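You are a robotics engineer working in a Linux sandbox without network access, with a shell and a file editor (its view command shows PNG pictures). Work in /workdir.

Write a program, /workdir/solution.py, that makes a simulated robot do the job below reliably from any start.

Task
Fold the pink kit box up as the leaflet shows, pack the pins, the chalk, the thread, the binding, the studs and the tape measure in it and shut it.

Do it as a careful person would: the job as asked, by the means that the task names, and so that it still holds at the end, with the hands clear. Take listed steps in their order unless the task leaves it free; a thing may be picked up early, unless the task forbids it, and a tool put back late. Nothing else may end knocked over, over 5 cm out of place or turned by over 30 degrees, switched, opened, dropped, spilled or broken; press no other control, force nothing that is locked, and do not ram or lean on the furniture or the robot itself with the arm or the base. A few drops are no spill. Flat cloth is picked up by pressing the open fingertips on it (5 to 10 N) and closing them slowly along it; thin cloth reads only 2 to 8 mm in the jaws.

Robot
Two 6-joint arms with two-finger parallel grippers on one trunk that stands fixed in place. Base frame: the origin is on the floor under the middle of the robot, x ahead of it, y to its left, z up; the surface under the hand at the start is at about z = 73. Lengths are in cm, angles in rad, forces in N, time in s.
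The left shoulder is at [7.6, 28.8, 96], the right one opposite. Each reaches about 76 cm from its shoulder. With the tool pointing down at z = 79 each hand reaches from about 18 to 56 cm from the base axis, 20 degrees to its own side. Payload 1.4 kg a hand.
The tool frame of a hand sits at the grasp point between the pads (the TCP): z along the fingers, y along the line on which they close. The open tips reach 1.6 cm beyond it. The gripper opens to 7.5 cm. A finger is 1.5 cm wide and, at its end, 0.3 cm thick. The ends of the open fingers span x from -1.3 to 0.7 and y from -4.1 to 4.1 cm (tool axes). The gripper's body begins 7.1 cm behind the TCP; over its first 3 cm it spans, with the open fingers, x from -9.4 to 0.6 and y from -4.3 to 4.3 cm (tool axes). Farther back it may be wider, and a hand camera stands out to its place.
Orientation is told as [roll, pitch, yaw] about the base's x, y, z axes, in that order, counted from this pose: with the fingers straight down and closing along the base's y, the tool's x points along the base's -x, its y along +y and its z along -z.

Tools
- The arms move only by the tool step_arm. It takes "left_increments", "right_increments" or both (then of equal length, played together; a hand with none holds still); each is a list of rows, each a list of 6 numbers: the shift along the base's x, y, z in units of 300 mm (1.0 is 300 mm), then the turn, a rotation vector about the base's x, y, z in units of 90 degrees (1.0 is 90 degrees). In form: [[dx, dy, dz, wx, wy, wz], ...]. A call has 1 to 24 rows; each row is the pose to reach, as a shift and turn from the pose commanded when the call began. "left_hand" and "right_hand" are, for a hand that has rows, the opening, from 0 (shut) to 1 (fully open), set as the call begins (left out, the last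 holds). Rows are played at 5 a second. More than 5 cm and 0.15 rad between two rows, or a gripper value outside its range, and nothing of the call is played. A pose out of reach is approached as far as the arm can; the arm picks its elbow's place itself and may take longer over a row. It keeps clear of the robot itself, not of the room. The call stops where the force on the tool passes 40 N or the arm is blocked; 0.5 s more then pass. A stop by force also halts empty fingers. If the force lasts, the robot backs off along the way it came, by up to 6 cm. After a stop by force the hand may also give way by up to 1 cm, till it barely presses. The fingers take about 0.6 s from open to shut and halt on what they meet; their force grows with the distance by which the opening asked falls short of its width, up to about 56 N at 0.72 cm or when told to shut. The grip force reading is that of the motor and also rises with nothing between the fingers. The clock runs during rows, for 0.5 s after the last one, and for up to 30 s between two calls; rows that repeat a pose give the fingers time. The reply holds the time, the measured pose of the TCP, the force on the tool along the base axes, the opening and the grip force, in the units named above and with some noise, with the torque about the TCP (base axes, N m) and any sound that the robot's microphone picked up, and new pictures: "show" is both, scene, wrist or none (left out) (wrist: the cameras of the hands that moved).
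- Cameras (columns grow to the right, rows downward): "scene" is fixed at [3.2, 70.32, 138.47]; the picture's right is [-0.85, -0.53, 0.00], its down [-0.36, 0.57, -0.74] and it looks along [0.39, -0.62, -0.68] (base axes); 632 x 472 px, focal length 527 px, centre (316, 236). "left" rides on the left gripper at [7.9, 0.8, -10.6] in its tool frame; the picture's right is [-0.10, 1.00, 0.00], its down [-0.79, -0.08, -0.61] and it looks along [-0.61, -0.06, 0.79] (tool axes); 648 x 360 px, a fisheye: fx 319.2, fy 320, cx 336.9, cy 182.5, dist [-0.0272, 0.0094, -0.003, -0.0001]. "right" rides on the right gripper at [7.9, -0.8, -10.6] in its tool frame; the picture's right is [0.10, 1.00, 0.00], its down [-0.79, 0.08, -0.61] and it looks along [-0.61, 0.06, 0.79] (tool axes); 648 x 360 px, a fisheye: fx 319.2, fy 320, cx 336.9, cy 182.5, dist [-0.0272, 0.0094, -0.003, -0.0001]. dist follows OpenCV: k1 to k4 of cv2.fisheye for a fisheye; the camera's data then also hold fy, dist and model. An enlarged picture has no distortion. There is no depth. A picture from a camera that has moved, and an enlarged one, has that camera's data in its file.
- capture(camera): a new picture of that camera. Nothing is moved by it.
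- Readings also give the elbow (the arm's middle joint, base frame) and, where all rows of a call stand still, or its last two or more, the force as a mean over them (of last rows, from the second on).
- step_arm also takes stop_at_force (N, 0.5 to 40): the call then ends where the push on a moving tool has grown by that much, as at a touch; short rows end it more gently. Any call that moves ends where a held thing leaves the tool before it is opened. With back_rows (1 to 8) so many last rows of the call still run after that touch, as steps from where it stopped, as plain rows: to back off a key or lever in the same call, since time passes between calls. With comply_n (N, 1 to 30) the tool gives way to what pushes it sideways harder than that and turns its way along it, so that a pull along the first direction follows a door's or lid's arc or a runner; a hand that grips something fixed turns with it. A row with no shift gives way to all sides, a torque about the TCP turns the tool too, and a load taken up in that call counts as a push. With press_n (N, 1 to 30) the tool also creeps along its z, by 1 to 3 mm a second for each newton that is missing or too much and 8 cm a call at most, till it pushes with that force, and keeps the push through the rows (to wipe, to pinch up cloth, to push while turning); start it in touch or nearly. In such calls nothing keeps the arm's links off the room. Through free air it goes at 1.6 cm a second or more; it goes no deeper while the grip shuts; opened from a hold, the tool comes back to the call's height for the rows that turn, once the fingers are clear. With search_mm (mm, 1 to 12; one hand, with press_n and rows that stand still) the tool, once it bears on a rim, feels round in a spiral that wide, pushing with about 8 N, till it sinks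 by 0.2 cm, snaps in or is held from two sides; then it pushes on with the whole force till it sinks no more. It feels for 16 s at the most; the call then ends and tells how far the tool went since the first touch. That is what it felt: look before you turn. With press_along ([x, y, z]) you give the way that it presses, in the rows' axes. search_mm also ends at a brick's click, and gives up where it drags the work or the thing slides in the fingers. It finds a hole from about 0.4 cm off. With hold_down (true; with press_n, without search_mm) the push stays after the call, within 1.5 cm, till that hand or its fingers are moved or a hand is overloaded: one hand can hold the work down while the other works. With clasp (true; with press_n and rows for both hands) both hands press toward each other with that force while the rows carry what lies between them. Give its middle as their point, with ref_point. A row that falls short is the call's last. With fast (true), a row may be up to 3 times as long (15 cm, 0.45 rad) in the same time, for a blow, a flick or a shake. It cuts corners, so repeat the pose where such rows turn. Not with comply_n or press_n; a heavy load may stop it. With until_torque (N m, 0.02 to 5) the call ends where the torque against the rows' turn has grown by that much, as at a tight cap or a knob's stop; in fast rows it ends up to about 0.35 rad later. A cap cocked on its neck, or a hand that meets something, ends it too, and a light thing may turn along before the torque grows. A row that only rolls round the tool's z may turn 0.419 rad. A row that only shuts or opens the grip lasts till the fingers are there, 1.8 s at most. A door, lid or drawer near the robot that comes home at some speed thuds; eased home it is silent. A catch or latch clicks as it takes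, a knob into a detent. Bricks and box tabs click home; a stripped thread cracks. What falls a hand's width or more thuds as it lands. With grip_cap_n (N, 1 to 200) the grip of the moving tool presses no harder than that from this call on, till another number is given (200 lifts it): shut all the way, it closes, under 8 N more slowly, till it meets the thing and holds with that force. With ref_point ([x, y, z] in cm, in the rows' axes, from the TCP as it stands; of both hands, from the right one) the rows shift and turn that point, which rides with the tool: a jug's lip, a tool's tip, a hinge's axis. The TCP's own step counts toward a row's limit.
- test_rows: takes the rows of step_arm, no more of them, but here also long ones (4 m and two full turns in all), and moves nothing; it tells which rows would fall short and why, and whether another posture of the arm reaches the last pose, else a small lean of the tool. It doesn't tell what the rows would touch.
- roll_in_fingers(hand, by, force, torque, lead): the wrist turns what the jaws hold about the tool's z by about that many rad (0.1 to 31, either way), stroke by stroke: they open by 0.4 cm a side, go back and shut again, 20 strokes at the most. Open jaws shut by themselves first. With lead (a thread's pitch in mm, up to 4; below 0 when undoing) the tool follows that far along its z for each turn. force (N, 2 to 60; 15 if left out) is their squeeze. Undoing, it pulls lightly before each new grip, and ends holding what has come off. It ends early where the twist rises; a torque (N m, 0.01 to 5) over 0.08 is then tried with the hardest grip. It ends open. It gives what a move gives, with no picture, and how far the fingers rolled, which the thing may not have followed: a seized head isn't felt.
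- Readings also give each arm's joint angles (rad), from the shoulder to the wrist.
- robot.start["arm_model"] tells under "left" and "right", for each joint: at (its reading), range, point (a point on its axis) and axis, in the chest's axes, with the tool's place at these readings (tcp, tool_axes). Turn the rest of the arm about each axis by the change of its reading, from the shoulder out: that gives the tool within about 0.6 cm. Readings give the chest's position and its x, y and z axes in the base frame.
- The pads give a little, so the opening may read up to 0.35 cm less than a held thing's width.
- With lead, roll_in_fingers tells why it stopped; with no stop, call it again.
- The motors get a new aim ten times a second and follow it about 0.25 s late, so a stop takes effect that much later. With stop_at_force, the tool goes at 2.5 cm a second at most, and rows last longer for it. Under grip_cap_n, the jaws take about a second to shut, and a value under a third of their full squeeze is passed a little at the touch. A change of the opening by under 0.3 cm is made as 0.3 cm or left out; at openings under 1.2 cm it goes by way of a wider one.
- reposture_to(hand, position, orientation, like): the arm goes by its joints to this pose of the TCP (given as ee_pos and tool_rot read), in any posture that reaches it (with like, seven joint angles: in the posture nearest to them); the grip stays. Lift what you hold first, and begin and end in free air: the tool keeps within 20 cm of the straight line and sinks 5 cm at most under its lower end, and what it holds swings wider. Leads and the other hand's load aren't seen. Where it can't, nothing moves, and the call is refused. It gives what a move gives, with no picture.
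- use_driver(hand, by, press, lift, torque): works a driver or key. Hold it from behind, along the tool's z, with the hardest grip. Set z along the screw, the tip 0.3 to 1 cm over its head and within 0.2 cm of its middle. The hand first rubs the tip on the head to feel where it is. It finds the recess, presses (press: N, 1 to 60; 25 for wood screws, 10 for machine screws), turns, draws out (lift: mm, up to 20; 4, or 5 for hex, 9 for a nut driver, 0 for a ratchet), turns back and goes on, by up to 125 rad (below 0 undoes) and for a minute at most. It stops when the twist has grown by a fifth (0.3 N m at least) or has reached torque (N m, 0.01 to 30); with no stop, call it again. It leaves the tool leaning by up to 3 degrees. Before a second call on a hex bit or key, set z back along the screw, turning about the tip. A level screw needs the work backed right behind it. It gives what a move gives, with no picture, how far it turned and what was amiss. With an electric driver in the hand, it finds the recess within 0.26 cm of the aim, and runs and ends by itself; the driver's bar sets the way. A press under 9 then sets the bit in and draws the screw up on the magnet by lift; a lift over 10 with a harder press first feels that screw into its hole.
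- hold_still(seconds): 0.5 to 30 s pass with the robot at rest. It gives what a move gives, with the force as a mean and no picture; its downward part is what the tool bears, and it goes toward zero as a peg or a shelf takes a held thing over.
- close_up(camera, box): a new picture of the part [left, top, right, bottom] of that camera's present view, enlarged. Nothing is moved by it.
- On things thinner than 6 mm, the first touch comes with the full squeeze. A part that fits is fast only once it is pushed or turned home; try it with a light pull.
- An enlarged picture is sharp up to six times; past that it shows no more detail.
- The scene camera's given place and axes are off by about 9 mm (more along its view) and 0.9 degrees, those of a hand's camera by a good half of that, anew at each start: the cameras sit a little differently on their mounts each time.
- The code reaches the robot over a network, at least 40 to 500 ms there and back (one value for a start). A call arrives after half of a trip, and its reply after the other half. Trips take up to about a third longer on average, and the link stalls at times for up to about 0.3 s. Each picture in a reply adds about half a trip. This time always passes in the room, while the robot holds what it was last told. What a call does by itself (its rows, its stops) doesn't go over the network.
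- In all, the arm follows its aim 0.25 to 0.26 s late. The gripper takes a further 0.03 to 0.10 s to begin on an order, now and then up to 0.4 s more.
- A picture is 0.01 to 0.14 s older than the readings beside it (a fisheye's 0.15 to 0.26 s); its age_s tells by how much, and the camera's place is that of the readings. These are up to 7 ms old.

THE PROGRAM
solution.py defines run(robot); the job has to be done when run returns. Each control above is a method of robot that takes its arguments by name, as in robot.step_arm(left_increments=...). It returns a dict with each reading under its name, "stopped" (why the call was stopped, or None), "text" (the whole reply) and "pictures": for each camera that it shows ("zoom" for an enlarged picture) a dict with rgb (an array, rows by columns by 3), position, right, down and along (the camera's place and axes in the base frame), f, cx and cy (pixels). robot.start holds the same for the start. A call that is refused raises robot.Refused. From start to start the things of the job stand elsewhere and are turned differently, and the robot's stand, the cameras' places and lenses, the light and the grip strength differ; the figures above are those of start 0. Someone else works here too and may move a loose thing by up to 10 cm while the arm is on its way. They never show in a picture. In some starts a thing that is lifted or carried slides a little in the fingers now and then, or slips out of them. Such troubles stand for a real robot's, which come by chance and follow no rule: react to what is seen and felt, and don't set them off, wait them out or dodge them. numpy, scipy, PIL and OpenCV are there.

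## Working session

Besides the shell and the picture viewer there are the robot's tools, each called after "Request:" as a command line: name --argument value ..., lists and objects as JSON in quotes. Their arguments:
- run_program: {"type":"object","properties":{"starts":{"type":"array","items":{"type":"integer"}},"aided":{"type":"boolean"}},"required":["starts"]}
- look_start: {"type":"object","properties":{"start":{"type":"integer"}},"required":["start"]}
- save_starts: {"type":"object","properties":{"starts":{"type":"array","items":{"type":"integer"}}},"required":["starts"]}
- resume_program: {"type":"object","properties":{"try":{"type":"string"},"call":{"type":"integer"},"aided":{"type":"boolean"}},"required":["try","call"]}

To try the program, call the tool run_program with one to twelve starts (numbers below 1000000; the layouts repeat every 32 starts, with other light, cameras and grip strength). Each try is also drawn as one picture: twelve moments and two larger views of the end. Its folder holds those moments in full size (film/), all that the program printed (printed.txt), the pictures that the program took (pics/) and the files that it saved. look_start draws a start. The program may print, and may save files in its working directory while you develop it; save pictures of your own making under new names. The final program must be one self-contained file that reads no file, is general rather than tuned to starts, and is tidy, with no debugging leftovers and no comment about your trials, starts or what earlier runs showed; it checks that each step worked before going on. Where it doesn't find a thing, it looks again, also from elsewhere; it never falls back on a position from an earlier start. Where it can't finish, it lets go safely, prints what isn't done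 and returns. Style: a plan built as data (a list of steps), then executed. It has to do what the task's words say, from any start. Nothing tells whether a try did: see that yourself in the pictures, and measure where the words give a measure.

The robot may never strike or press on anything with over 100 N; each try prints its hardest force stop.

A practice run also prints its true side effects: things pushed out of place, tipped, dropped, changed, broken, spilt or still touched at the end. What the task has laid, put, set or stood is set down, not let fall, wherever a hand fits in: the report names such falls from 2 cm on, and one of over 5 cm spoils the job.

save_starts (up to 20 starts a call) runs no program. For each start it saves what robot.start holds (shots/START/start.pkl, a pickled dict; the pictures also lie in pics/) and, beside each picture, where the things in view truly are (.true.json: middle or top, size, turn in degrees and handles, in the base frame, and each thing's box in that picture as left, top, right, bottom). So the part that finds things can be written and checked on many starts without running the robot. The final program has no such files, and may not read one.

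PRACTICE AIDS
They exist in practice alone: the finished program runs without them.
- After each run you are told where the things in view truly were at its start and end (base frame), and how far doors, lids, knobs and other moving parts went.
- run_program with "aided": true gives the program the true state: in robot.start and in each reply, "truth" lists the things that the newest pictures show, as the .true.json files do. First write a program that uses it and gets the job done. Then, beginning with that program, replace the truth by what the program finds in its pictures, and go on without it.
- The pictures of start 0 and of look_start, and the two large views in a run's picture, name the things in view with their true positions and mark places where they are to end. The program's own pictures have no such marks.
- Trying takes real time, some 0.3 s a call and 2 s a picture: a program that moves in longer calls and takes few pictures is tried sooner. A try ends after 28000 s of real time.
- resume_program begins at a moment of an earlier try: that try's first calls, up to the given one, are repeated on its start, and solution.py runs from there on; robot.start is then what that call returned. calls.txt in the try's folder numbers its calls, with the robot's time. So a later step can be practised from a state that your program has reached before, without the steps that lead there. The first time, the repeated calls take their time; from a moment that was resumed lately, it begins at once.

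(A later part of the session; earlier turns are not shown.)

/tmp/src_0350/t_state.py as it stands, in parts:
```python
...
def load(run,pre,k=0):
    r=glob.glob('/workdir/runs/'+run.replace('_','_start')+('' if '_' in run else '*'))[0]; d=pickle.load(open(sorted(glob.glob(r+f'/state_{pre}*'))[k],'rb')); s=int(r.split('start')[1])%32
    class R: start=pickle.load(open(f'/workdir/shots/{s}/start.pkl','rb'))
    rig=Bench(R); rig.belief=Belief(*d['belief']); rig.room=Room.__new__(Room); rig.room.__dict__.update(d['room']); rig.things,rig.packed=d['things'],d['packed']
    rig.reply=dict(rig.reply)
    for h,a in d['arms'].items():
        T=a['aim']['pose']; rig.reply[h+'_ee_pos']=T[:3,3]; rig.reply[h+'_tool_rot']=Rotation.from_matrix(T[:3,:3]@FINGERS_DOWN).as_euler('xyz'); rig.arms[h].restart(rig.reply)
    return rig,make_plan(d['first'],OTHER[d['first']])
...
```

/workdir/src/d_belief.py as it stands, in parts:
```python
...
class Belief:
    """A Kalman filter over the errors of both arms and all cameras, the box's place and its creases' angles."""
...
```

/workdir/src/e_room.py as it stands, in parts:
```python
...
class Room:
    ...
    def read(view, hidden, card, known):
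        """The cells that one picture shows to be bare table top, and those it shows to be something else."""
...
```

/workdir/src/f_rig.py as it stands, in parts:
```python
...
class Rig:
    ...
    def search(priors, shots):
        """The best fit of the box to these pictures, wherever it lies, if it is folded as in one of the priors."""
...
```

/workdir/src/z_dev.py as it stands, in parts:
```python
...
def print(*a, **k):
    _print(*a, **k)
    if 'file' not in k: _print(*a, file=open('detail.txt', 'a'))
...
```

```bash
cd /workdir; cat src/f_rig.py
```

```text
# ---------------------------------------------------------------- moving and looking

@dataclass(frozen=True)
class Aim:
    """A pose for a tool, and the force with which it is to press there, at a point given in its own frame."""
    pose: np.ndarray
    force: np.ndarray = field(default_factory=lambda: 0 * UP)
    point: np.ndarray = field(default_factory=lambda: TIP * UP)

    def within(self, T):
        return Aim(T @ self.pose, T[..., :3, :3] @ self.force, self.point)

    def shifted(self, by):
        return Aim(pose(self.pose[..., :3, 3] + by, self.pose[..., :3, :3]))

    def backed(self, by):
        return self.shifted(-by * self.pose[..., :3, 2])

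    def leaning(self, hand):
        point = dot(self.pose[..., :3, :3], self.point[..., None, :]) + self.pose[..., :3, 3]
        return leaned(hand, joints(hand, self.pose), point, self.force)

    def command(self, hand):
        return self.leaning(hand)[0] if self.force.any() else joints(hand, self.pose)


def stacked(aims):
    return np.array([aim.pose for aim in aims])


def read_pose(reply, hand):
    return pose(reply[hand + '_ee_pos'], Rotation.from_euler('xyz', reply[hand + '_tool_rot']).as_matrix() @ FINGERS_DOWN)


def spaced(*counts):
    """Even shares up to 1, at least as many as each of these counts."""
    count = np.ceil(max(1, *counts))
    return np.arange(1, count + 1) / count


def as_rows(start, poses):
    return (twist_to(start, poses) / ([30] * 3 + [np.pi / 2] * 3)).tolist()


class Arm:
    """What one arm was last told, all in terms of its own readings."""

    def __init__(self, hand, reply):
        self.hand = hand
        self.drag, self.trim = np.zeros((2, 6))
        self.restart(reply, doubt=0)

    def restart(self, reply, doubt=1):
        """Take the pose read for the command. After a stop that is in doubt, for the arm has eased since."""
        self.command, self.doubt = read_pose(reply, self.hand), doubt
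        self.aim = Aim(self.command)

    def learn(self, reached):
        """Put the miss at the end of a move through free air down to the command, as far as that is in doubt, else to the joints."""
        self.command = twisted(self.command, self.doubt * twist_to(self.aim.pose, reached))
        miss = np.clip(joints(self.hand, self.aim.pose) - joints(self.hand, reached), -0.03, 0.03)
        self.trim = np.clip(self.trim + 0.5 * (1 - self.doubt) * miss, -0.03, 0.03)
        self.doubt *= 0.6

    def fell_short(self, text, path, commands):
        """The command has ended part way along the row that the reply names."""
        row, *lack = map(float, re.search(r'\(row (\d+):.*?short by ([\d.]+) cm and ([\d.]+) rad', text).groups())
        poses = np.array([[self.command, self.aim.pose], *zip(commands, stacked(path))])
        steps = twist_to(poses[int(row) - 1], poses[int(row)])
        weights = np.array([1, 20])
        lengths = weights * norm(steps[0].reshape(2, 3))
        share = np.clip(1 - weights * lack @ lengths / (lengths @ lengths + 1e-9), 0, 1)
        self.command, aim = twisted(poses[int(row) - 1], share * steps)
        self.aim, self.doubt = Aim(aim), 1

    def rows(self, aims, pace, rest):
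        """The aims on the way through these, and the poses to command for them, ahead of the joints' friction."""
        path = []
        for start, end in zip([self.aim] + aims, aims):
            step = twist_to(start.pose, end.pose)
            far = np.array([step, twist_to(*(chain(self.hand, aim.command(self.hand))[0] for aim in (start, end)))])
            point = end.point if end.force.any() else start.point
            path += [Aim(twisted(start.pose, t * step), start.force + t * (end.force - start.force), point)
                     for t in spaced(norm(far[:, :3]).max() / pace, norm(far[:, 3:]).max() / 0.115)]
        path += path[-1:] * rest
        aims, commands = [], [self.command]
        for aim, change in zip(path, np.diff([joints(self.hand, aim.pose) for aim in [self.aim] + path], axis=0)):
            self.drag = np.clip(self.drag + change / 0.003, -1, 1)
            q = within_limits(aim.command(self.hand) + FRICTION * self.drag + self.trim)
            step = twist_to(commands[-1], off_the_trunk(self.hand, chain(self.hand, q)[0]))
            shares = spaced(norm(step[:3]) / 4.8, norm(step[3:]) / 0.145)
            aims += [aim] * len(shares)
            commands += list(twisted(commands[-1], np.outer(shares, step)))
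        return aims, np.array(commands[1:])


class Rig:
    """The robot together with what is believed about it and the box."""

    def __init__(self, robot):
        self.robot, self.reply = robot, robot.start
        self.arms = {hand: Arm(hand, robot.start) for hand in HANDS}
        self.belief, self.worked = Belief(), Counter()
        self.room, self.things, self.packed = None, {}, {}
        self.clicks, self.refused = 0, []

    @property
    def frame(self):
        return lying(self.belief.spot)

    def tool(self, hand):
        return self.belief.true_tool(hand, read_pose(self.reply, hand))

    def local(self, hand):
        """A tool's pose in the box's frame."""
        return np.linalg.inv(self.frame) @ self.tool(hand)

    def width(self, hand):
        return self.reply[hand + '_grip_width']

    def call(self, name, **arguments):
        try:
            reply = getattr(self.robot, name)(**arguments)
        except self.robot.Refused as refusal:
            raise Trouble(f'refused: {refusal}')
        if 'left_ee_pos' in reply:
            for hand in HANDS:
                travel = joints(hand, read_pose(reply, hand)) - joints(hand, read_pose(self.reply, hand))
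                self.belief.arm_moved(hand, abs(travel).sum())
            self.reply = reply
        self.clicks += len(re.findall('click', reply['text']))
        if 'other arm' in reply['text']:
            self.refused.append(self.tool('right'))
        return reply

    def wait(self, seconds):
        self.call('hold_still', seconds=seconds)

    def move(self, hand, aims, pace=3.6, width=None, cap=None, rest=1, free=False):
        """Take a tool through aims in the base frame, at so many cm a row. A free move ends without touching."""
        arm = self.arms[hand]
        aims = [replace(aim, pose=self.belief.read_tool(hand, aim.pose)) for aim in aims] or [arm.aim]
        options = {} if width is None else {hand + '_hand': float(np.clip(width / JAWS, 0, 1))}
        options.update({} if cap is None else {'grip_cap_n': cap})
        self.pursue(arm, aims, pace, rest, options)
        if free:
            arm.learn(read_pose(self.reply, hand))

    def pursue(self, arm, aims, pace, rest, options):
        for _ in range(4):
            aims = aims and self.play(arm, *arm.rows(aims, pace, rest), options)

    def play(self, arm, path, commands, options):
        """Send the rows. Card that shifts in the jaws may stop a call; then return the aims that are left."""
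        for first in range(0, len(path), 24):
            before = self.reply
            reply = self.call('step_arm', **{arm.hand + '_increments': as_rows(arm.command, commands[first:first + 24])}, **options)
            if not reply['stopped'] and 'short' not in reply['text']:
                arm.aim, arm.command = path[first:first + 24][-1], commands[first:first + 24][-1]
                continue
            if not reply['stopped']:
                arm.fell_short(reply['text'], path[first:], commands[first:])
                raise Trouble('the arm fell short')
            other = self.arms[OTHER[arm.hand]]
            holding = other.aim
            arm.restart(reply)
            other.restart(before)
            if holding.force.any():
                with suppress(Halted):
                    self.pursue(other, [holding], 1, 1, {})
            if 'held thing' not in reply['stopped']:
                raise Halted(reply['stopped'])
            return path[first + int(re.search(r'row (\d+)', reply['stopped']).group(1)) - 1:]
        return []

    def follow(self, hand, aims, **options):
        """As move, with aims in the box's frame."""
        self.move(hand, [aim.within(self.frame) for aim in aims], **options)

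    def grip(self, hand, width, cap=None, rest=2):
        self.move(hand, [], width=width, cap=cap, rest=rest)

    def room_gap(self, middles, radii):
        return self.room.gap(middles, radii, max((thing.size[2] for name, thing in THINGS.items() if name not in self.packed), default=0))

    def clearances(self, hand, T):
        """For poses of a tool: its gaps to the trunk, the other arm, the table, the box and the surroundings."""
        at = arm_balls(hand, T)
        gaps = [trunk_gap(hand, T) - 0.5, arms_gap(hand, T, self.tool(OTHER[hand])) - 1.5, (at[..., 2] - ARM_RADII).min(-1) - TABLE]
        if self.room:
            gaps += [(card_gap(self.belief.frames(), at) - ARM_RADII).min(-1), self.room_gap(balls(hand, T), BALLS[:, 3])]
        return np.array(gaps)

    def flight(self, hand, goal, floor):
        """The room to spare and the aims for a way through free air, by higher postures where the direct one is too tight."""
        offsets = self.belief.x[SLOT[hand][:6]]
        start, end = within_limits(joints(hand, self.tool(hand)) - offsets) + offsets, joints(hand, goal)

        def raised(q, reach, height):
            ahead = np.array([np.cos(q[0]), -SIGN[hand] * np.sin(q[0]), 0])
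            place = SHOULDER[hand] * (1, 1, 0) + reach * ahead + height * UP
            return np.r_[joints(hand, pose(place, axes_of(-UP, -ahead)))[:5], q[5]]

        def lifted(height, back=0):
            return [joints(hand, Aim(T).backed(back).shifted(height * UP).pose) for T in (self.tool(hand), goal)]

        highs = (30, 86), (30, 93), (24, 93), (24, 102), (30, 106)
        detours = [[], lifted(4), lifted(9), lifted(2, 8)] + [[raised((start + end) / 2, *high)] for high in highs]
        detours += [[first, raised(first, *high), raised(last, *high), last] for first, last in (lifted(3), lifted(2, 8)) for high in highs]
        best = None
        for detour in detours:
            stops = [start, *detour, end]
            q = np.concatenate([np.linspace(a, b, int(abs(b - a).max() / 0.07) + 2)[1:] for a, b in zip(stops, stops[1:])])
            path = chain(hand, np.r_[[start], q])[0]
            gaps = self.clearances(hand, path)
            gaps[2] -= floor
            ends = gaps[:, [0, -1], None] - 0.3
            away = norm(path[:, :3, 3] - path[[0, -1], None, :3, 3])
            wanted = np.maximum(np.minimum(ends.min(1), 2), np.minimum((ends + 0.3 * away).min(1), 0.5))
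            comfort = np.clip(wanted - gaps, 0, np.maximum(wanted - 0.5, 0))
            spare = min((gaps - wanted + 0.7 * comfort).min(), 30 * joint_room(q[:-1] - offsets).min(initial=1))
            if best is None or spare > best[0]:
                best = spare, [Aim(T) for T in path[1:]]
            if spare >= 0:
                break
        return best

    def fly(self, hand, goal, width=None, floor=0):
        spare, path = self.flight(hand, goal, floor)
        if spare < -1.5:
            raise Trouble(f'no free way for the {hand} arm')
        self.move(hand, path, width=width, rest=2, free=True)

    def parked(self, hand):
        return norm(twist_to(self.tool(hand), PARKED[hand])[:3]) < 5

    def park(self, hand):
        """Take an arm out of the way, after the other one if that is idle and hinders it."""
        if self.parked(hand):
            return
        if not self.parked(OTHER[hand]) and not self.arms[OTHER[hand]].aim.force.any():
            own, other = (self.flight(arm, PARKED[arm], 0)[0] for arm in (hand, OTHER[hand]))
            if own < min(0, other):
                self.fly(OTHER[hand], PARKED[OTHER[hand]])
        self.fly(hand, PARKED[hand])

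    def picture(self, camera):
        view = View.of(camera, self.call('capture', camera=camera)['pictures'][camera])
        tool = None if camera == 'scene' else read_pose(self.reply, camera)
        true = self.belief.true_view(view, tool)
        hidden = np.any([true.fingers(self.tool(hand), self.width(hand)) if hand == camera
                         else true.cover(arm_balls(hand, self.tool(hand)), ARM_RADII) for hand in HANDS], 0)
        return Shot(view, tool, hidden, np.where(hidden, np.nan, pinkness(view.rgb)))

    @staticmethod
    def search(priors, shots):
        """The best fit of the box to these pictures, wherever it lies, if it is folded as in one of the priors."""
        guesses = []
        for prior, shot in product(priors, shots):
            near = prior.spot[:2] if prior.spot.any() else np.array([40.0, 0])
            for spot in likely_spots(prior.true_view(shot.view, shot.tool), shot.pink, prior.angles, near):
                guesses.append(prior.copy())
                guesses[-1].expect_spot(spot)
        return Fit.best(sorted(guesses, key=lambda guess: sum(shot.overlap(guess) for shot in shots) @ (-1, 1))[:8], shots)

    def see(self, shots, doubts=()):
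        """Measure the box, also trying out other angles (doubts) for some creases. Return how far it had shifted."""
        before = self.belief.copy()
        before.loosen(0.15, 0.4, 1.5)
        guesses = [before] + [before.supposing(doubt) for doubt in doubts]
        fit = Fit.best(guesses, shots).mended(shots, self.worked)
        if not fit.holds(0.65, 0.85):
            shots = [self.picture('scene')] + [shot for shot in shots if shot.view.camera != 'scene']
            for guess in guesses:
                guess.loosen(0.5, 1.5, 3)
            fit = Fit.best(guesses, shots).mended(shots, self.worked)
        if not fit.holds(0.65, 0.85):
            found = self.search(guesses, shots).mended(shots, self.worked)
            fit = found if found.holds(0.6, 0.88, 100) and found.score > fit.score else fit
        if not fit.holds(0.5, 0.82):
            raise Trouble('the box is not to be made out')
        self.belief = fit.belief
        return norm(self.belief.spot[:2] - before.spot[:2]) + 0.25 * abs(wrap(self.belief.spot[2] - before.spot[2]))

    def look(self, *cameras, doubts=()):
        return self.see([self.picture(camera) for camera in cameras], doubts)
```

```bash
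cd /workdir; sed -n '/^class Shot/,$p' src/d_belief.py; grep -n "def see" -A40 src/z_dev.py | head -120
```

```text
class Shot:
    """A picture, the pose read for the tool that carries its camera, the pixels that the robot hides, and the pink."""
    view: View
    tool: np.ndarray
    hidden: np.ndarray
    pink: np.ndarray

    @cached_property
    def patches(self):
        """The connected patches of pink, numbered from 1."""
        return ndimage.label(self.pink > 0.5)[0]

    @cached_property
    def wood(self):
        red, blue, _ = log_colour(self.view.rgb)
        return (self.pink < 0.5) & (red > 0.05) & (blue < -0.15) & (blue > -0.7)

    def overlap(self, belief):
        """The area where the believed card is pink; and that where it is bare table, or the pink goes on beyond it."""
        true = belief.true_view(self.view, self.tool)
        drawn = true.silhouette(belief.frames())
        touched = np.bincount(self.patches[drawn], minlength=self.patches.max() + 1) > 20
        pink = touched[self.patches] & (self.patches > 0)
        pixel = (norm(true.origin - (*belief.spot[:2], TABLE)) / true.focal[0]) ** 2
        return pixel * np.array([(drawn & pink).sum(), np.where(drawn, self.wood, pink).sum()])


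@dataclass(frozen=True)
class Fit:
    """A guess and what pictures make of it.

    For each panel: how many edge points agree with them and how many show; and the areas that do and do not match.
    """
    guess: Belief
    belief: Belief
    agree: np.ndarray
    shown: np.ndarray
    matched: float
    unmatched: float

    @classmethod
    def of(cls, guess, shots):
        belief = guess.copy()
        edges = sum(belief.see_box(shot.view, shot.tool, shot.pink) for shot in shots)
        return cls(guess, belief, *edges, *sum(shot.overlap(belief) for shot in shots))

    @classmethod
    def best(cls, guesses, shots):
        """The best fit among guesses, of which the first is the likeliest."""
        first, *others = (cls.of(guess, shots) for guess in guesses)
        return max([first] + [fit for fit in others if fit.score > first.score + 3], key=lambda fit: fit.score)

    @property
    def score(self):
        return 1.6 * self.agree.sum() - 0.6 * self.shown.sum() + 0.3 * (self.matched - self.unmatched)

    @property
    def cover(self):
        return self.matched / max(self.matched + self.unmatched, 30)

    @property
    def share(self):
        return self.agree.sum() / max(self.shown.sum(), 40)

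    def holds(self, share, cover, points=0):
        return self.share >= share and self.cover >= cover and self.agree.sum() >= points

    def mended(self, shots, worked):
        """Where the edges of what turns on a worked crease do not agree, try out the angles at which it may have come to rest."""
        fit = self
        for crease, rides in zip(CREASES, RIDES.T):
            if crease in worked and fit.shown[rides].sum() > max(10, 2 * fit.agree[rides].sum()):
                most = max(worked[crease], fit.guess.angles[crease]) + 12
                other = Fit.best([fit.guess.supposing({crease: angle}) for angle in np.arange(most, -5, -14)], shots)
                lead = other.score - fit.score
                agreeing = other.agree[rides].sum() > max(8, np.interp(lead, (20, 60), (0.65, 0.4)) * other.shown[rides].sum())
                if agreeing and lead > 8 and other.belief.angles[crease] < most + 8 and other.holds(0.6, 0.88):
                    fit = other
        return fit
```

```bash
cd /workdir; grep -c "held thing" runs/1{04,10,17,20}_start*/detail.txt | awk -F: '{s+=$2} END {print s, NR}'; for r in runs/1{04,10,17,20}_start*; do grep -B1 -A2 "held thing" $r/detail.txt | cut -c1-150 | sed "s|^|$(basename $r) |"; done | grep -v "^\S* --" | head -150
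```

```text
69 48
104_start105 1755 see rs 0.98 (35,4,1) e[-0.1  0.1 -0.3] bw=92/90 l=57/58 lbe=88/90
104_start105 1773 STOP stopped in row 2 (right hand): the held thing left the tool; the commanded pose is now the measured one []
104_start105 1810 see rls 0.98 (35,5,1) e[ 0.1 -0.   0.2] l=91/94 lf=86/86
104_start105 The box is folded, packed and shut.
104_start106 732 see l 0.96 (39,33,-176) e[0.6 0.4 0.5]
104_start106 746 STOP stopped in row 5 (left hand): the held thing left the tool; the commanded pose is now the measured one []
104_start106 772 ['heard: click, click']
104_start106 781 see lrs 0.96 (39,33,-176) e[0.7 0.3 0.5] fw=89/89 wt=80/83 iw=100/96 ls=91/84? lfe=88/90
104_start107 1802 see rs 0.99 (35,14,11) e[-0.6 -0.2 -0.5] bw=92/90 l=58/59 lbe=88/90
104_start107 1819 STOP stopped in row 4 (right hand): the held thing left the tool; the commanded pose is now the measured one []
104_start107 1856 see rls 0.98 (35,14,12) e[-0.4 -0.2 -0.2] l=91/94 lf=86/86
104_start107 The box is folded, packed and shut.
104_start109 991 see l 0.95 (40,29,-178) e[-0.2  0.5  1.5]
104_start109 1006 STOP stopped in row 5 (left hand): the held thing left the tool; the commanded pose is now the measured one []
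104_start109 1012 STOP stopped in row 5 (left hand): the held thing left the tool; the commanded pose is now the measured one []
104_start109 1015 STOP stopped in row 11 (right hand): the arm was blocked (hand on something outside); the commanded pose is now the measured one []
104_start109 1039 ['heard: click, click']
104_start109 2347 see rs 0.99 (36,4,0) e[0.1 0.6 1.3] bw=91/90 l=56/57 lbe=86/90
104_start109 2368 STOP stopped in row 2 (right hand): the held thing left the tool; the commanded pose is now the measured one []
104_start109 2407 see rls 0.98 (36,5,1) e[0.1 0.4 0.8] l=91/93 lf=86/86
104_start109 The box is folded, packed and shut.
104_start111 676 see l 0.90 (38,24,174) e[ 0.6  0.1 -0.1]
104_start111 686 STOP stopped in row 3 (left hand): the held thing left the tool; the commanded pose is now the measured one []
104_start111 694 STOP stopped in row 5 (left hand): the held thing left the tool; the commanded pose is now the measured one []
104_start111 716 ['heard: click, click']
104_start111 724 see lrs 0.98 (38,24,174) e[ 0.7  0.  -0.3] fw=90/89 wt=80/85 iw=100/94 lfe=88/90
104_start112 621 see l 0.91 (37,26,167) e[0.1 0.3 0.5]
104_start112 640 STOP stopped in row 4 (left hand): the held thing left the tool; the commanded pose is now the measured one []
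104_start112 648 STOP stopped in row 11 (left hand): the held thing left the tool; the commanded pose is now the measured one []
104_start112 651 STOP stopped in row 11 (right hand): the arm was blocked; the commanded pose is now the measured one []
104_start112 664 ['heard: click, click']
104_start113 645 see l 0.96 (39,26,-177) e[-1.1 -0.5 -0.1]
104_start113 666 STOP stopped in row 6 (left hand): the held thing left the tool; the commanded pose is now the measured one []
104_start113 668 STOP stopped in row 4 (left hand): the held thing left the tool; the commanded pose is now the measured one []
104_start113 676 STOP stopped in row 13 (left hand): the held thing left the tool; the commanded pose is now the measured one []
104_start113 693 ['heard: click, click']
104_start113 701 see lrs 0.97 (39,26,-177) e[-0.9 -0.7 -0.2] fw=89/89 wt=80/84 iw=100/95 ls=91/89 lfe=87/90
104_start114 2061 see rs 0.96 (37,6,4) e[ 0.5 -0.1 -0.2] bw=91/90 l=60/60 lbe=87/90
104_start114 2077 STOP stopped in row 3 (right hand): the held thing left the tool; the commanded pose is now the measured one []
104_start114 2113 see rls 0.97 (37,7,4) e[ 0.6 -0.2 -0.9] l=92/94 lf=86/86
104_start114 The box is folded, packed and shut.
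104_start115 776 see l 0.89 (34,35,-167) e[-0.6  0.4  0.6]
104_start115 792 STOP stopped in row 3 (left hand): the held thing left the tool; the commanded pose is now the measured one []
104_start115 795 STOP stopped in row 7 (left hand): the held thing left the tool; the commanded pose is now the measured one []
104_start115 818 ['heard: click, click']
104_start115 827 see lrs 0.96 (34,35,-168) e[-0.6  0.3  0.4] fw=90/89 wt=80/85 iw=100/94 ls=91/89 lfe=88/90
104_start115 1377 see l 0.85 (32,14,2) e[-0.5  0.5  0.4] lf=13/10
104_start115 1387 STOP stopped in row 4 (left hand): the held thing left the tool; the commanded pose is now the measured one []
104_start115 1420 see ls 0.96 (32,12,2) e[-0.5  0.5  0.5]
104_start115 1424 == 15 lifting the lid flap ([0.0, 28.2], 1, 0) 2.0
104_start115 1628  thing chalk True [0.05] [-0.5  0.4  1.1]  
104_start115 1638 STOP stopped in row 5 (right hand): the held thing left the tool; the commanded pose is now the measured one []
104_start115 1650  thing chalk True [0.05, 0.11, 0.18] [-0.4  0.5  0.6]  
104_start115 While packing the chalk: the chalk slipped out
104_start115 1733  thing chalk True [0.04] [-0.4  0.4  1.1]  
104_start115 1743 STOP stopped in row 5 (right hand): the held thing left the tool; the commanded pose is now the measured one []
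104_start115 1754  thing chalk True [0.05, 0.11, 0.16] [-0.4  0.5 -0.1]  
104_start115 While packing the chalk: the chalk slipped out
110_start117 1748 see rs 0.97 (36,6,3) e[-0.4 -0.   0.1] bw=92/90 l=58/59 lbe=89/90 rbe=88/90
110_start117 1766 STOP stopped in row 3 (right hand): the held thing left the tool; the commanded pose is now the measured one []
110_start117 1802 see rls 0.97 (36,7,4) e[-0.4 -0.2 -0. ] l=91/94 lf=86/85
110_start117 The box is folded, packed and shut.
110_start118 1942 see rs 0.99 (31,11,2) e[-0.9  0.2  0.6] bw=91/90 l=57/58 lbe=88/90
110_start118 1961 STOP stopped in row 3 (right hand): the held thing left the tool; the commanded pose is now the measured one []
110_start118 2000 see rls 0.99 (31,12,2) e[-0.9  0.1  0. ] l=91/94 lf=86/86
110_start118 The box is folded, packed and shut.
110_start119 747 see l 0.86 (33,32,-164) e[-0.6 -0.   0.5]
110_start119 757 STOP stopped in row 5 (left hand): the held thing left the tool; the commanded pose is now the measured one []
110_start119 764 STOP stopped in row 4 (left hand): the held thing left the tool; the commanded pose is now the measured one []
110_start119 786 ['heard: click, click']
110_start119 794 see lrs 0.97 (33,32,-165) e[-0.6 -0.   0.4] fw=89/89 wt=80/83 iw=100/96 ls=91/89 lfe=88/90
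110_start120 672 see l 0.86 (38,28,179) e[-0.5  0.2 -0.1]
110_start120 692 STOP stopped in row 2 (left hand): the held thing left the tool; the commanded pose is now the measured one []
110_start120 703 STOP stopped in row 8 (left hand): the held thing left the tool; the commanded pose is now the measured one []
110_start120 722 ['heard: click, click']
110_start120 731 see lrs 0.99 (38,28,179) e[-0.5  0.2  0.2] fw=90/89 wt=80/84 iw=100/95 lfe=88/90
110_start123 846 see l 0.99 (38,25,172) e[0.4 0.1 0.3]
110_start123 857 STOP stopped in row 5 (left hand): the held thing left the tool; the commanded pose is now the measured one []
110_start123 880 ['heard: click, click']
110_start123 888 see lrs 0.96 (38,25,172) e[0.5 0.  0.3] fw=90/89 wt=80/82 iw=100/97 lfe=88/90
110_start124 823 see l 0.83 (39,27,177) e[-0.7  0.1  0.5]
110_start124 846 STOP stopped in row 4 (left hand): the held thing left the tool; the commanded pose is now the measured one []
110_start124 870 ['heard: click, click']
110_start124 879 see lrs 0.96 (39,27,177) e[-0.7  0.1  0.6] fw=90/89 wt=80/84 iw=100/96 lfe=88/90
110_start125 622 see l 0.84 (38,30,175) e[0.7 0.7 1. ]
110_start125 634 STOP stopped in row 5 (left hand): the held thing left the tool; the commanded pose is now the measured one []
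110_start125 635 STOP stopped in row 1 (left hand): the held thing left the tool; the commanded pose is now the measured one []
110_start125 660 ['heard: click, click']
110_start125 669 see lrs 0.96 (38,30,175) e[0.6 0.7 1.1] fw=89/89 wt=80/84 iw=100/95 lfe=88/90
110_start126 710 see l 0.97 (38,29,177) e[-0.8 -0.1 -0.5]
110_start126 732 STOP stopped in row 4 (left hand): the held thing left the tool; the commanded pose is now the measured one []
110_start126 750 ['heard: click, click']
110_start126 759 see lrs 0.97 (38,29,176) e[-0.7 -0.2 -0.5] fw=90/89 wt=80/85 iw=100/94
110_start126 1662 see rs 0.97 (38,9,12) e[-0.9 -0.  -0.2] bw=92/90 l=56/58 lbe=88/90
110_start126 1681 STOP stopped in row 4 (right hand): the held thing left the tool; the commanded pose is now the measured one []
110_start126 1719 see rls 0.98 (38,10,13) e[-0.8 -0.  -1.1] bw=88/88 l=92/94 lf=69/85
110_start126 The box is folded, packed and shut.
110_start127 594 see l 0.95 (38,29,178) e[-0.5 -0.1 -0. ]
110_start127 615 STOP stopped in row 3 (left hand): the held thing left the tool; the commanded pose is now the measured one []
110_start127 616 STOP stopped in row 2 (left hand): the held thing left the tool; the commanded pose is now the measured one []
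110_start127 633 ['heard: click, click']
110_start127 642 see lrs 0.97 (38,29,178) e[-0.5 -0.1 -0.1] fw=89/89 wt=80/84 iw=100/95 ls=90/89 lfe=88/90
110_start128 698 see l 0.97 (40,24,-174) e[-0.9  0.2  1. ]
110_start128 711 STOP stopped in row 5 (left hand): the held thing left the tool; the commanded pose is now the measured one []
110_start128 724 STOP stopped in row 4 (left hand): the held thing left the tool; the commanded pose is now the measured one []
110_start128 741 ['heard: click, click']
110_start128 750 see lrs 0.98 (41,24,-174) e[-0.7  0.1 -0.1] fw=89/90 wt=80/80 iw=100/99
110_start128 2014 see rs 0.99 (32,6,-0) e[-0.6  0.2  0.5] bw=91/90 l=55/56 lbe=88/90
110_start128 2031 STOP stopped in row 3 (right hand): the held thing left the tool; the commanded pose is now the measured one []
110_start128 2067 see rls 0.99 (32,7,0) e[-0.5  0.1  1.1] l=91/93 lf=86/87
110_start128 The box is folded, packed and shut.
117_start141 826 see l 0.95 !lw5/11 (39,28,-179) e[-0.4  0.6  0.9]
117_start141 846 STOP stopped in row 3 (left hand): the held thing left the tool; the commanded pose is now the measured one []
117_start141 848 STOP stopped in row 1 (left hand): the held thing left the tool; the commanded pose is now the measured one []
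117_start141 866 ['heard: click, click']
117_start141 874 see lrs 0.95 (39,28,-179) e[-0.3  0.6  1. ] fw=89/90 wt=80/81 iw=100/98 lfe=88/90
117_start141 1268 see l 0.74 !f7/27 !ls11/31 (59,43,112) e[-1.   0.8  1.5] wt=84/81?
117_start141 1280 STOP stopped in row 17 (left hand): the held thing left the tool; the commanded pose is now the measured one []
117_start141 1313 see ls 0.97 (58,44,112) e[-0.8  1.   0.8] lw=39/42
117_start141 1315 slide ('right side', -10) [  58.4   43.7 -248.2] [  58.4   39.7 -248.2]
117_start143 1646 see rs 0.99 (37,6,4) e[ 0.3 -0.3 -0.8] wt=87/81 bw=92/90 l=57/58 lbe=88/90 rbe=88/90
117_start143 1663 STOP stopped in row 2 (right hand): the held thing left the tool; the commanded pose is now the measured one []
117_start143 1700 see rls 0.99 (37,7,5) e[ 0.4 -0.5 -0.5] wt=88/81 l=91/94 lf=86/86
117_start143 The box is folded, packed and shut.
117_start144 603 see l 0.98 (38,26,167) e[ 0.4  0.2 -0.1]
117_start144 614 STOP stopped in row 5 (left hand): the held thing left the tool; the commanded pose is now the measured one []
117_start144 638 ['heard: click, click']
117_start144 646 see lrs 0.98 (38,26,167) e[ 0.4  0.1 -0.1] fw=90/90 wt=80/82 iw=100/97 ls=91/89 lfe=88/90
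117_start144 1501 see rs 0.94 (38,6,5) e[0.5 0.2 0.1] bw=92/90 l=57/58 lbe=88/90 rbe=88/90
117_start144 1517 STOP stopped in row 2 (right hand): the held thing left the tool; the commanded pose is now the measured one []
117_start144 1553 see rls 0.98 (38,7,5) e[0.6 0.2 0.4] l=92/95 lf=86/85
117_start144 The box is folded, packed and shut.
117_start145 672 see l 0.95 (38,25,-179) e[-1.1 -0.4  0.3]
117_start145 693 STOP stopped in row 7 (left hand): the held thing left the tool; the commanded pose is now the measured one []
117_start145 716 ['heard: click, click']
117_start145 724 see lrs 0.97 (38,25,-179) e[-1.  -0.4  0.3] fw=90/89 wt=80/84 iw=100/96 ls=90/89 lfe=88/90
117_start145 1945 see rs 0.98 (33,6,6) e[-1.1 -0.2 -0.2] wt=21/83 bw=91/90 l=55/56 lbe=88/90
117_start145 1961 STOP stopped in row 2 (right hand): the held thing left the tool; the commanded pose is now the measured one []
117_start145 1997 see rls 0.88 (33,7,6) e[-0.8 -0.5 -0. ] wt=28/82 iw=107/97 bw=88/88 l=92/94 lf=86/86
117_start145 The box is folded, packed and shut.
117_start147 353 see l 0.89 (40,21,78) e[-0.9  0.5  1. ]
117_start147 363 STOP stopped in row 9 (left hand): the held thing left the tool; the commanded pose is now the measured one []
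117_start147 397 see ls 0.76 !lfe12/26 (38,18,76) e[-0.7  0.5  0.8]
117_start147 402 == 3 folding the right side ([10.6, 0.0], 1, -10) 2.0
117_start147 405 see l 0.88 (38,18,76) e[-0.8  0.7  0.8]
117_start147 414 STOP stopped in row 4 (left hand): the held thing left the tool; the commanded pose is now the measured one []
117_start147 448 see ls 0.95 (37,16,74) e[-0.7  0.5  1.1] ls=80/82?
117_start147 451 == 3 folding the right side ([10.6, 0.0], 1, -10) 2.0
117_start147 1253 see l 0.87 !lw14/29 (56,42,100) e[-1.4  0.6  0.7]
117_start147 1264 STOP stopped in row 13 (left hand): the held thing left the tool; the commanded pose is now the measured one []
```

```bash
cd /workdir; ls runs/120_start153 | head -30; head -3 runs/120_start153/calls.txt | cut -c1-300; awk '{print}' runs/120_start153/calls.txt | grep -n " 13[89][0-9]\.\| 14[0-2][0-9]\." | cut -c1-200 | head -20; cat src/z_dev.py | head -150
```

```text
calls.txt
detail.txt
film
film.png
free.txt
looks.pkl
pics
printed.txt
solution.py
state_00_0140.7.pkl
state_00_0169.8.pkl
state_00_0197.4.pkl
state_01_0223.3.pkl
state_01_0257.3.pkl
state_02_0307.1.pkl
state_03_0334.8.pkl
state_04_0388.9.pkl
state_04_0421.2.pkl
state_05_0490.1.pkl
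state_06_0560.1.pkl
state_06_0594.6.pkl
state_07_0621.0.pkl
state_08_0680.5.pkl
state_09_0754.6.pkl
state_10_0824.1.pkl
state_10_0863.1.pkl
state_11_1004.7.pkl
state_11_1031.3.pkl
state_11_1057.2.pkl
state_11_1082.8.pkl
1 0.2 s capture
2 0.8 s capture
3 1.5 s capture
492:492 1384.0 s step_arm
493:493 1384.4 s capture
494:494 1386.2 s step_arm
495:495 1388.7 s step_arm
496:496 1390.0 s step_arm
497:497 1392.2 s step_arm
498:498 1396.2 s step_arm
499:499 1397.5 s step_arm
500:500 1420.4 s hold_still
501:501 1423.1 s step_arm
502:502 1424.6 s step_arm
503:503 1426.5 s step_arm
504:504 1428.6 s step_arm
505:505 1429.0 s capture
506:506 1429.7 s capture


# ================================================================ development overlay
import pickle, time, base64, zlib
np.set_printoptions(precision=1, suppress=True, linewidth=200)
TRUTH, SEEN, LOG = {}, {}, []
DEV = dict(verbose=1, resume=None, stop=None, zoom=())
_call, _see, _mended = Rig.call, Rig.see, Fit.mended
def short(n): return ''.join(w[0] for w in n.split())
def dev_call(self, name, **kw):
    r = _call(self, name, **kw)
    for t in r.get('truth', []):
        n = t['name'].replace('pink kit box ', '').replace('lid wing', 'wing'); TRUTH[n] = t; SEEN[n] = self.reply['time']
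    if 'click' in r['text'] or 'thud' in r['text']: note(self, [l for l in r['text'].split('\n') if 'click' in l or 'thud' in l])
    if name == 'step_arm' and (r['stopped'] or 'short' in r['text']): note(self, 'STOP', r['stopped'], [l[:150] for l in r['text'].split('\n') if 'short' in l])
    return r
def note(rig, *a): print(f"{rig.reply['time']:.0f}", *a, file=open('detail.txt', 'a'))
def dev_mended(self, shots, worked):
    f = _mended(self, shots, worked); DEV['fit'] = f"{f.share:.2f}" + ('' if f is self else ' MENDED') + ''.join(f' !{short(n)}{a:.0f}/{s:.0f}' for n, a, s in zip(PANELS, f.agree, f.shown) if s > 10 and a < .5 * s); return f
Fit.mended = dev_mended
def status(rig):
    t = TRUTH.get('pink kit box'); s = rig.belief.spot; o = f'({s[0]:.0f},{s[1]:.0f},{wrap(s[2]):.0f})'
    if t:
        e = s - [*t['centre'][:2], t['yaw']]; e[2] = wrap(e[2]); o += f' e{e}' + (f" tilt{t['tilt']}" if t['tilt'] else '')
    for n, a in rig.belief.angles.items():
        v = TRUTH.get(n, {}).get('now', np.nan); fresh = SEEN.get(n, -9) > rig.reply['time'] - 3
        if fresh and abs(a - v) > 6 or abs(a - rig.told.get(n, 0)) > 3.5 or (fresh and abs(v - rig.told.get(n + '!', 0)) > 3.5):
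            o += f" {short(n)}={a:.0f}/{v:.0f}{'' if fresh else '?'}"; rig.told[n] = a
            if fresh: rig.told[n + '!'] = v
    return o
def dev_see(self, shots, doubts=()):
    b = self.belief.copy()
    try: return _see(self, shots, doubts)
    finally:
        note(self, 'see', ''.join(s.view.camera[0] for s in shots), DEV.get('fit'), status(self))
        LOG.append((self.reply['time'], b, [(replace(s.view, rgb=cv2.imencode('.png', s.view.rgb)[1]), s.tool, np.packbits(s.hidden)) for s in shots], doubts, self.belief.copy(), dict(TRUTH), dict(SEEN)))
        pickle.dump([(t, (b.x, b.P), [(v.__dict__, tl, h) for v, tl, h in s], d, (a.x, a.P), T, S) for t, b, s, d, a, T, S in LOG[-1:]][0], open('looks.pkl', 'ab')); LOG.clear()
Rig.call, Rig.see, Rig.told = dev_call, dev_see, {}
def peek(rig, tag, *hands, cams=('scene', 'left', 'right')):
    for c in cams: rig.call('capture', camera=c)
    t = TRUTH.get('pink kit box', {})
    note(rig, ' *', tag, np.round((np.linalg.inv(rig.frame) @ [*t['centre'], 1])[:2], 1), t.get('yaw'), t.get('tilt') or '', ' '.join(f"{short(n)}={v['now']:.0f}" for n, v in TRUTH.items() if 'now' in v and SEEN[n] > rig.reply['time'] - 1.5 and any(k in n for k in DEV.get('only', ('',)))),
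         *[f"{h[0]}: F{(rig.frame[:3, :3].T @ rig.reply[h + '_wrist_force']).round().astype(int)} w{rig.width(h)} off{(np.linalg.inv(rig.frame)[:3, :3] @ (read_pose(rig.reply, h) - rig.arms[h].aim.pose)[:3, 3])}" for h in hands])
def zoom(rig, name, size=34):
    p = View.of('scene', rig.call('capture', camera='scene')['pictures']['scene']); P = rig.frame[:3, 3] + 4 * UP
    u, v = p.project(P); w = min(315, p.focal[0] * size / 2 / norm(P - p.origin)); h = min(235, w * .75); u, v = np.clip(u, w, 632 - w), np.clip(v, h, 472 - h)
    cv2.imwrite(f"z{rig.reply['time']:05.0f}_{name}.png", rig.call('close_up', camera='scene', box=[int(u - w), int(v - h), int(u + w), int(v + h)])['pictures']['zoom']['rgb'][..., ::-1])
def save(rig, at, plan):
    rig.wait(.5)
    d = dict(at=at, first=plan[0].crease.split()[0], belief=(rig.belief.x, rig.belief.P), room=rig.room.__dict__, things=rig.things, packed=rig.packed, truth=TRUTH, time=rig.reply['time'],
             arms={h: {**a.__dict__, 'aim': a.aim.__dict__} for h, a in rig.arms.items()})
    pickle.dump(d, open(f"state_{at:02d}_{rig.reply['time']:06.1f}.pkl", 'wb'))
class Stop(BaseException): pass
_prepare, _slide, _execute, _survey, _plan = Site.prepare, Site.slide, execute, Bench.survey, best_plan
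def dev_prepare(self, steps):
    at = self.plan.index(steps[0])
    if DEV['stop'] is not None and at >= DEV['stop']: save(self, at, self.plan); raise Stop
    save(self, at, self.plan); t = self.reply['time']; way = _prepare(self, steps); c = way.choice
    if self.reply['time'] > t: save(self, at, self.plan)
    c = c[0] if isinstance(c, tuple) and isinstance(c[0], Section) else c; c = getattr(c, 'section', c); c = (np.round(c.origin, 1).tolist(), c.facing, c.pitch) if isinstance(c, Section) else c if len(str(c)) < 50 else ''
    note(self, '==', at, steps[0], c, f'{self.rate(way, self.frame[None])[0]:.1f}'); return way
def dev_slide(self, handle, path):
    note(self, 'slide', handle.choice and (handle.choice[0], handle.choice[1].section.pitch), path[0], path[-1]); _slide(self, handle, path)
def dev_execute(rig, plan):
    rig.plan = plan
    for s in plan[:DEV.get('at', DEV['resume']['at']) if DEV['resume'] else 0]: rig.worked |= Counter(s.outcome)
    return _execute(rig, plan, DEV.get('at', DEV['resume']['at']) if DEV['resume'] else 0)
Site.prepare, Site.slide, execute = dev_prepare, dev_slide, dev_execute
def dev_survey(rig):
    d = DEV['resume']
    if not d: _survey(rig); note(rig, 'things', {n: (round(float(norm(s[:2] - TRUTH[n]['centre'][:2])), 1) if n in TRUTH else s) for n, (s, f) in rig.things.items()}); return
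    rig.belief = Belief(*d['belief']); rig.room = Room.__new__(Room); rig.room.__dict__.update(d['room']); rig.things, rig.packed = d['things'], d['packed'] or {}; TRUTH.update(d['truth']); SEEN.update(dict.fromkeys(TRUTH, -9))
    for h, a in d['arms'].items(): rig.arms[h].__dict__.update(a, aim=Aim(**a['aim']))
    rig.told.update(rig.belief.angles); rig.told.update({n + '!': a for n, a in rig.belief.angles.items()})
def best_plan(rig):
    d = DEV['resume']; return make_plan(d['first'], OTHER[d['first']]) if d else _plan(rig)
Bench.survey = dev_survey
_run, _print = run, print
def print(*a, **k):
    _print(*a, **k)
    if 'file' not in k: _print(*a, file=open('detail.txt', 'a'))
def run(robot):
    try: _run(robot)
    except Stop: print('stopped')
    print('cpu', round(time.process_time()))
_move, _wait = Rig.move, Rig.wait
def traced(rig): return getattr(rig, 'tracing', False)
def dev_move(self, hand, aims, **kw):
    try:
        _move(self, hand, aims, **kw); off = (read_pose(self.reply, hand) - self.arms[hand].aim.pose)[:3, 3]
        if kw.get('free'): print(hand[0], round(self.reply['time']), *off.round(2), *np.degrees(self.arms[hand].trim).round(2), *joints(hand, self.arms[hand].aim.pose).round(2), file=open('free.txt', 'a'))
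    finally:
        if traced(self):
            import inspect; f = [x for x in inspect.stack()[1:] if x.function not in ('follow', 'grip', 'move')][0]
            if f.function not in ('fly',):
                peek(self, f"{f.function[:4]}:{f.lineno}", *DEV.get('hands', [hand]), cams=DEV.get('cams', ('scene', hand)))
                if DEV.get('zooms') and hand in DEV.get('zoomhand', HANDS): zoom(self, f'{f.lineno}', DEV['zooms'])
def dev_wait(self, s):
    _wait(self, s)
    if traced(self) and s > 1: peek(self, f'wait{s}', 'left', cams=DEV.get('cams', ('scene', 'left')))
Rig.move, Rig.wait = dev_move, dev_wait
_prep2 = Site.prepare
def dev_prepare2(self, steps):
    self.tracing = False
    if DEV.get('once') and self.__dict__.setdefault('begun', []).count(steps[0]) >= DEV['once']: save(self, self.plan.index(steps[0]), self.plan); raise Stop
    way = _prep2(self, steps); self.__dict__.setdefault('begun', []).append(steps[0]); self.tracing = self.plan.index(steps[0]) in DEV.get('trace', ()); return way
Site.prepare = dev_prepare2
_spot = Bench.spot_thing
def dev_spot(self, name, views, miss, *a):
    ok = _spot(self, name, views, miss, *a)
    if hasattr(self, 'plan'):
        t = TRUTH.get(name); s = self.things.get(name, [0 * UP])[0]; fits = [round(f[0], 2) for v in views for f in find_thing(v, THINGS[name], self.foot_at)]
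        note(self, ' thing', name, ok, np.array(fits).round(2).tolist(), t and np.r_[s[:2] - t['centre'][:2], wrap(2 * (s[2] - t['yaw'])) / 2 * (not THINGS[name].round)], t and t['tilt'] or '', self.packed.get(name, ''))
    return ok
Bench.spot_thing = dev_spot
_fly = Rig.fly
def dev_fly(self, hand, goal, width=None, floor=0):
    try: _fly(self, hand, goal, width, floor)
    except Trouble as t:
        if 'no free way' in str(t):
            pickle.dump(dict(belief=(self.belief.x, self.belief.P), room=self.room and self.room.__dict__, packed=self.packed, things=self.things, reply={k: v for k, v in self.reply.items() if k != 'pictures'}, hand=hand, goal=goal, floor=floor), open(f"noway_{self.reply['time']:06.1f}.pkl", 'wb'))
        raise
Rig.fly = dev_fly
_call3 = Rig.call
def dev_call3(self, name, **kw):
    r = _call3(self, name, **kw)
    if DEV.get('calls') and name != 'capture':
        rows = {k[0]: len(v) for k, v in kw.items() if 'increments' in k}
        note(self, '  call', name[:4], rows, *[f"| {h[0]} z{self.reply[h + '_ee_pos'][2]:.1f} F{np.round(self.reply[h + '_wrist_force']).astype(int)} cmd-{twist_to(read_pose(self.reply, h), self.arms[h].command) * [1, 1, 1, 57, 57, 57] if h[0] not in rows else ''}" for h in HANDS])
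    return r
Rig.call = dev_call3
_straddle = Handling.straddle
def dev_straddle(self, rig, hold):
    p = _straddle(self, rig, hold); note(rig, ' rise', round((p.pose - self.pick(rig, hold).pose)[2, 3], 2), 'room', round(self.finger_room(rig, hold), 1), (rig.tool(hold.hand) - p.pose)[:3, 3].round(2).tolist()); return p
Handling.straddle = dev_straddle
```

```bash
cd /workdir; cat > /tmp/s1.py <<'E'
import re,glob,numpy as np
rows=[]
for f in sorted(glob.glob('runs/1[01][0-9]_start*/detail.txt')+glob.glob('runs/120_start*/detail.txt')+glob.glob('runs/09[89]_start*/detail.txt')):
    L=[l for l in open(f) if ' see ' in l]
    E=[]
    for l in L:
        m=re.search(r'see (\w+) ([\d.]+).*?e\[(.*?)\]',l)
        if m: E.append((float(m.group(2)),np.array(m.group(3).split(),float),m.group(1),l))
    if len(E)<30: continue
    med=np.median([e[1] for e in E],0)
    for s,e,c,l in E:
        d=e-med; rows.append((s,np.hypot(*d[:2]),abs(d[2]),c,f.split('/')[1],l.strip()[:170]))
S=np.array([r[:3] for r in rows])
print(len(S))
for a,b in ((0,.6),(.6,.65),(.65,.7),(.7,.75),(.75,.8),(.8,.85),(.85,.9),(.9,1.1)):
    m=(S[:,0]>=a)&(S[:,0]<b); print(a,b,m.sum(),((S[m,1]>1.6)|(S[m,2]>5)).sum())
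for r in rows:
    if r[1]>1.8 or r[2]>5: print(r[4],r[5])
E
python3 /tmp/s1.py | head -70
```

```text
8135
0 0.6 1 1
0.6 0.65 1 1
0.65 0.7 69 0
0.7 0.75 162 1
0.75 0.8 385 0
0.8 0.85 783 0
0.85 0.9 1399 0
0.9 1.1 5335 0
120_start153 1429 see ls 0.70 MENDED !bw12/36 !lf15/64 (37,0,10) e[-1.1  3.1 -0.1] fw=51/89? wt=66/84? lf=57/24
120_start153 1463 see r 0.60 MENDED !bw1/15 !rbe0/13 (33,19,-171) e[ -4.8  21.6 179.5] fw=53/89 wt=67/84 lw=51/94? rs=104/90? rw=87/93?
120_start153 2154 see rs 0.56 !bw15/43 !l14/46 !lf0/14 (36,2,11) e[-1.9  3.4  0. ] wt=77/84 bw=90/69 lf=5/-39 lbe=86/112 lw=94/87 rbe=90/114 rw=91/85
```

```bash
cd /workdir; cat src/t_state.py; cat > /tmp/s2.py <<'E'
import glob,pickle,sys,numpy as np
sys.path.insert(0,'src')
exec(''.join(open(f).read() for f in sorted(glob.glob('src/[a-k]_*.py'))))
for r in sorted(glob.glob('runs/11[07]_start*')+glob.glob('runs/120_start*')+glob.glob('runs/104_start*')):
    fs=sorted(glob.glob(r+'/state_*.pkl'),key=lambda f:float(f.split('_')[-1][:-4]))
    out=[]
    ds=[pickle.load(open(f,'rb')) for f in fs[-4:]]
    d=[d for d in ds if d['at']>=31]
    if not d: continue
    d=d[0]; a=Belief(*d['belief']).angles
    print(r[5:],d['at'],' '.join(f"{n}={a[n]:.0f}/{d['truth'].get(n,{}).get('now',np.nan):.0f}" for n in ('lid flap','left wing','right wing','front wall')))
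E
python3 /tmp/s2.py
```

```text
# load(run, prefix) -> offline rig at a saved state
import pickle,time,sys,glob
exec(''.join(open(f).read() for f in sorted(glob.glob('/workdir/src/[a-k]_*.py'))))
np.set_printoptions(precision=2,suppress=True,linewidth=200)
def load(run,pre,k=0):
    r=glob.glob('/workdir/runs/'+run.replace('_','_start')+('' if '_' in run else '*'))[0]; d=pickle.load(open(sorted(glob.glob(r+f'/state_{pre}*'))[k],'rb')); s=int(r.split('start')[1])%32
    class R: start=pickle.load(open(f'/workdir/shots/{s}/start.pkl','rb'))
    rig=Bench(R); rig.belief=Belief(*d['belief']); rig.room=Room.__new__(Room); rig.room.__dict__.update(d['room']); rig.things,rig.packed=d['things'],d['packed']
    rig.reply=dict(rig.reply)
    for h,a in d['arms'].items():
        T=a['aim']['pose']; rig.reply[h+'_ee_pos']=T[:3,3]; rig.reply[h+'_tool_rot']=Rotation.from_matrix(T[:3,:3]@FINGERS_DOWN).as_euler('xyz'); rig.arms[h].restart(rig.reply)
    return rig,make_plan(d['first'],OTHER[d['first']])
def explain(rig,way,frame=None):
    frame=rig.frame if frame is None else frame
    for h in HANDS:
        for a in getattr(way,h):
            a=a.within(frame); e=rig.belief.x[SLOT[h]]; q=joints(h,a.pose)-e[:6]; c=a.command(h)-e[:6]; rm=lambda q:np.minimum(q-LIMITS[0],LIMITS[1]-q)
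            print(h,a.pose[:3,3].round(0),'room',rm(q).min().round(2),'j',rm(q).argmin()+1,'cmd',rm(c).min().round(2),'j',rm(c).argmin()+1,'trunk',trunk_gap(h,a.pose).round(1),'room',rig.room_gap(balls(h,a.pose),BALLS[:,3]).round(1),'lean',norm(chain(h,c+e[:6])[0][:3,3]-a.pose[:3,3]).round(1))
    if len(way.hold): print('stance',rig.find_stance(way,rig.belief.angles,frame)[0])
104_start105 31 lid flap=58/58 left wing=94/94 right wing=94/94 front wall=90/89
104_start106 31 lid flap=58/58 left wing=93/93 right wing=94/95 front wall=90/90
104_start107 31 lid flap=60/58 left wing=92/93 right wing=94/94 front wall=90/90
104_start108 31 lid flap=59/58 left wing=94/94 right wing=93/93 front wall=90/90
104_start109 31 lid flap=59/58 left wing=95/94 right wing=94/93 front wall=90/90
104_start111 31 lid flap=57/58 left wing=95/93 right wing=94/94 front wall=90/89
104_start112 31 lid flap=59/58 left wing=94/93 right wing=93/94 front wall=90/90
104_start113 31 lid flap=58/58 left wing=95/94 right wing=93/93 front wall=90/89
104_start114 31 lid flap=56/58 left wing=95/94 right wing=94/94 front wall=90/89
104_start115 31 lid flap=52/59 left wing=92/93 right wing=95/94 front wall=89/89
104_start116 31 lid flap=56/59 left wing=94/93 right wing=95/94 front wall=91/89
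110_start117 31 lid flap=58/59 left wing=94/93 right wing=94/94 front wall=90/90
110_start118 31 lid flap=59/58 left wing=95/94 right wing=95/94 front wall=90/89
110_start119 31 lid flap=53/58 left wing=94/93 right wing=93/94 front wall=90/89
110_start120 31 lid flap=60/58 left wing=93/93 right wing=94/94 front wall=90/89
110_start122 31 lid flap=56/59 left wing=94/93 right wing=94/94 front wall=90/90
110_start123 31 lid flap=59/59 left wing=93/93 right wing=95/94 front wall=90/90
110_start124 31 lid flap=58/57 left wing=94/93 right wing=94/94 front wall=90/89
110_start125 31 lid flap=59/58 left wing=94/93 right wing=94/93 front wall=89/89
110_start126 31 lid flap=60/58 left wing=92/93 right wing=93/94 front wall=90/89
110_start127 31 lid flap=57/58 left wing=94/93 right wing=94/94 front wall=90/89
110_start128 31 lid flap=60/58 left wing=94/93 right wing=94/94 front wall=90/90
117_start141 32 lid flap=49/53 left wing=93/94 right wing=93/93 front wall=90/90
117_start142 32 lid flap=59/58 left wing=92/93 right wing=94/94 front wall=90/90
117_start143 32 lid flap=57/58 left wing=93/93 right wing=95/94 front wall=90/90
117_start144 32 lid flap=59/58 left wing=92/93 right wing=94/94 front wall=90/90
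117_start145 32 lid flap=56/58 left wing=94/93 right wing=95/94 front wall=90/89
117_start146 32 lid flap=59/58 left wing=93/93 right wing=93/93 front wall=90/89
117_start147 32 lid flap=55/56 left wing=92/93 right wing=94/93 front wall=90/90
117_start148 32 lid flap=52/59 left wing=95/93 right wing=95/94 front wall=90/90
117_start149 32 lid flap=58/58 left wing=93/93 right wing=94/93 front wall=90/89
117_start150 32 lid flap=60/58 left wing=94/93 right wing=95/94 front wall=90/90
117_start151 32 lid flap=58/59 left wing=95/93 right wing=92/94 front wall=90/89
117_start152 32 lid flap=58/58 left wing=94/93 right wing=94/93 front wall=89/89
120_start145 32 lid flap=58/57 left wing=93/93 right wing=94/93 front wall=90/89
120_start147 32 lid flap=58/58 left wing=93/93 right wing=95/94 front wall=90/90
120_start153 33 lid flap=27/38 left wing=95/94 right wing=94/93 front wall=89/89
120_start154 32 lid flap=57/58 left wing=94/93 right wing=95/94 front wall=90/90
120_start155 32 lid flap=59/59 left wing=92/93 right wing=94/94 front wall=90/89
120_start156 32 lid flap=57/58 left wing=92/93 right wing=94/94 front wall=90/90
120_start157 32 lid flap=58/59 left wing=92/93 right wing=95/94 front wall=89/90
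120_start158 32 lid flap=59/59 left wing=92/93 right wing=95/94 front wall=90/89
120_start159 32 lid flap=57/58 left wing=92/93 right wing=94/94 front wall=90/89
120_start160 32 lid flap=60/58 left wing=95/94 right wing=94/93 front wall=91/90
120_start162 32 lid flap=57/58 left wing=94/93 right wing=95/94 front wall=91/90
120_start164 32 lid flap=59/58 left wing=96/94 right wing=94/94 front wall=90/89
```

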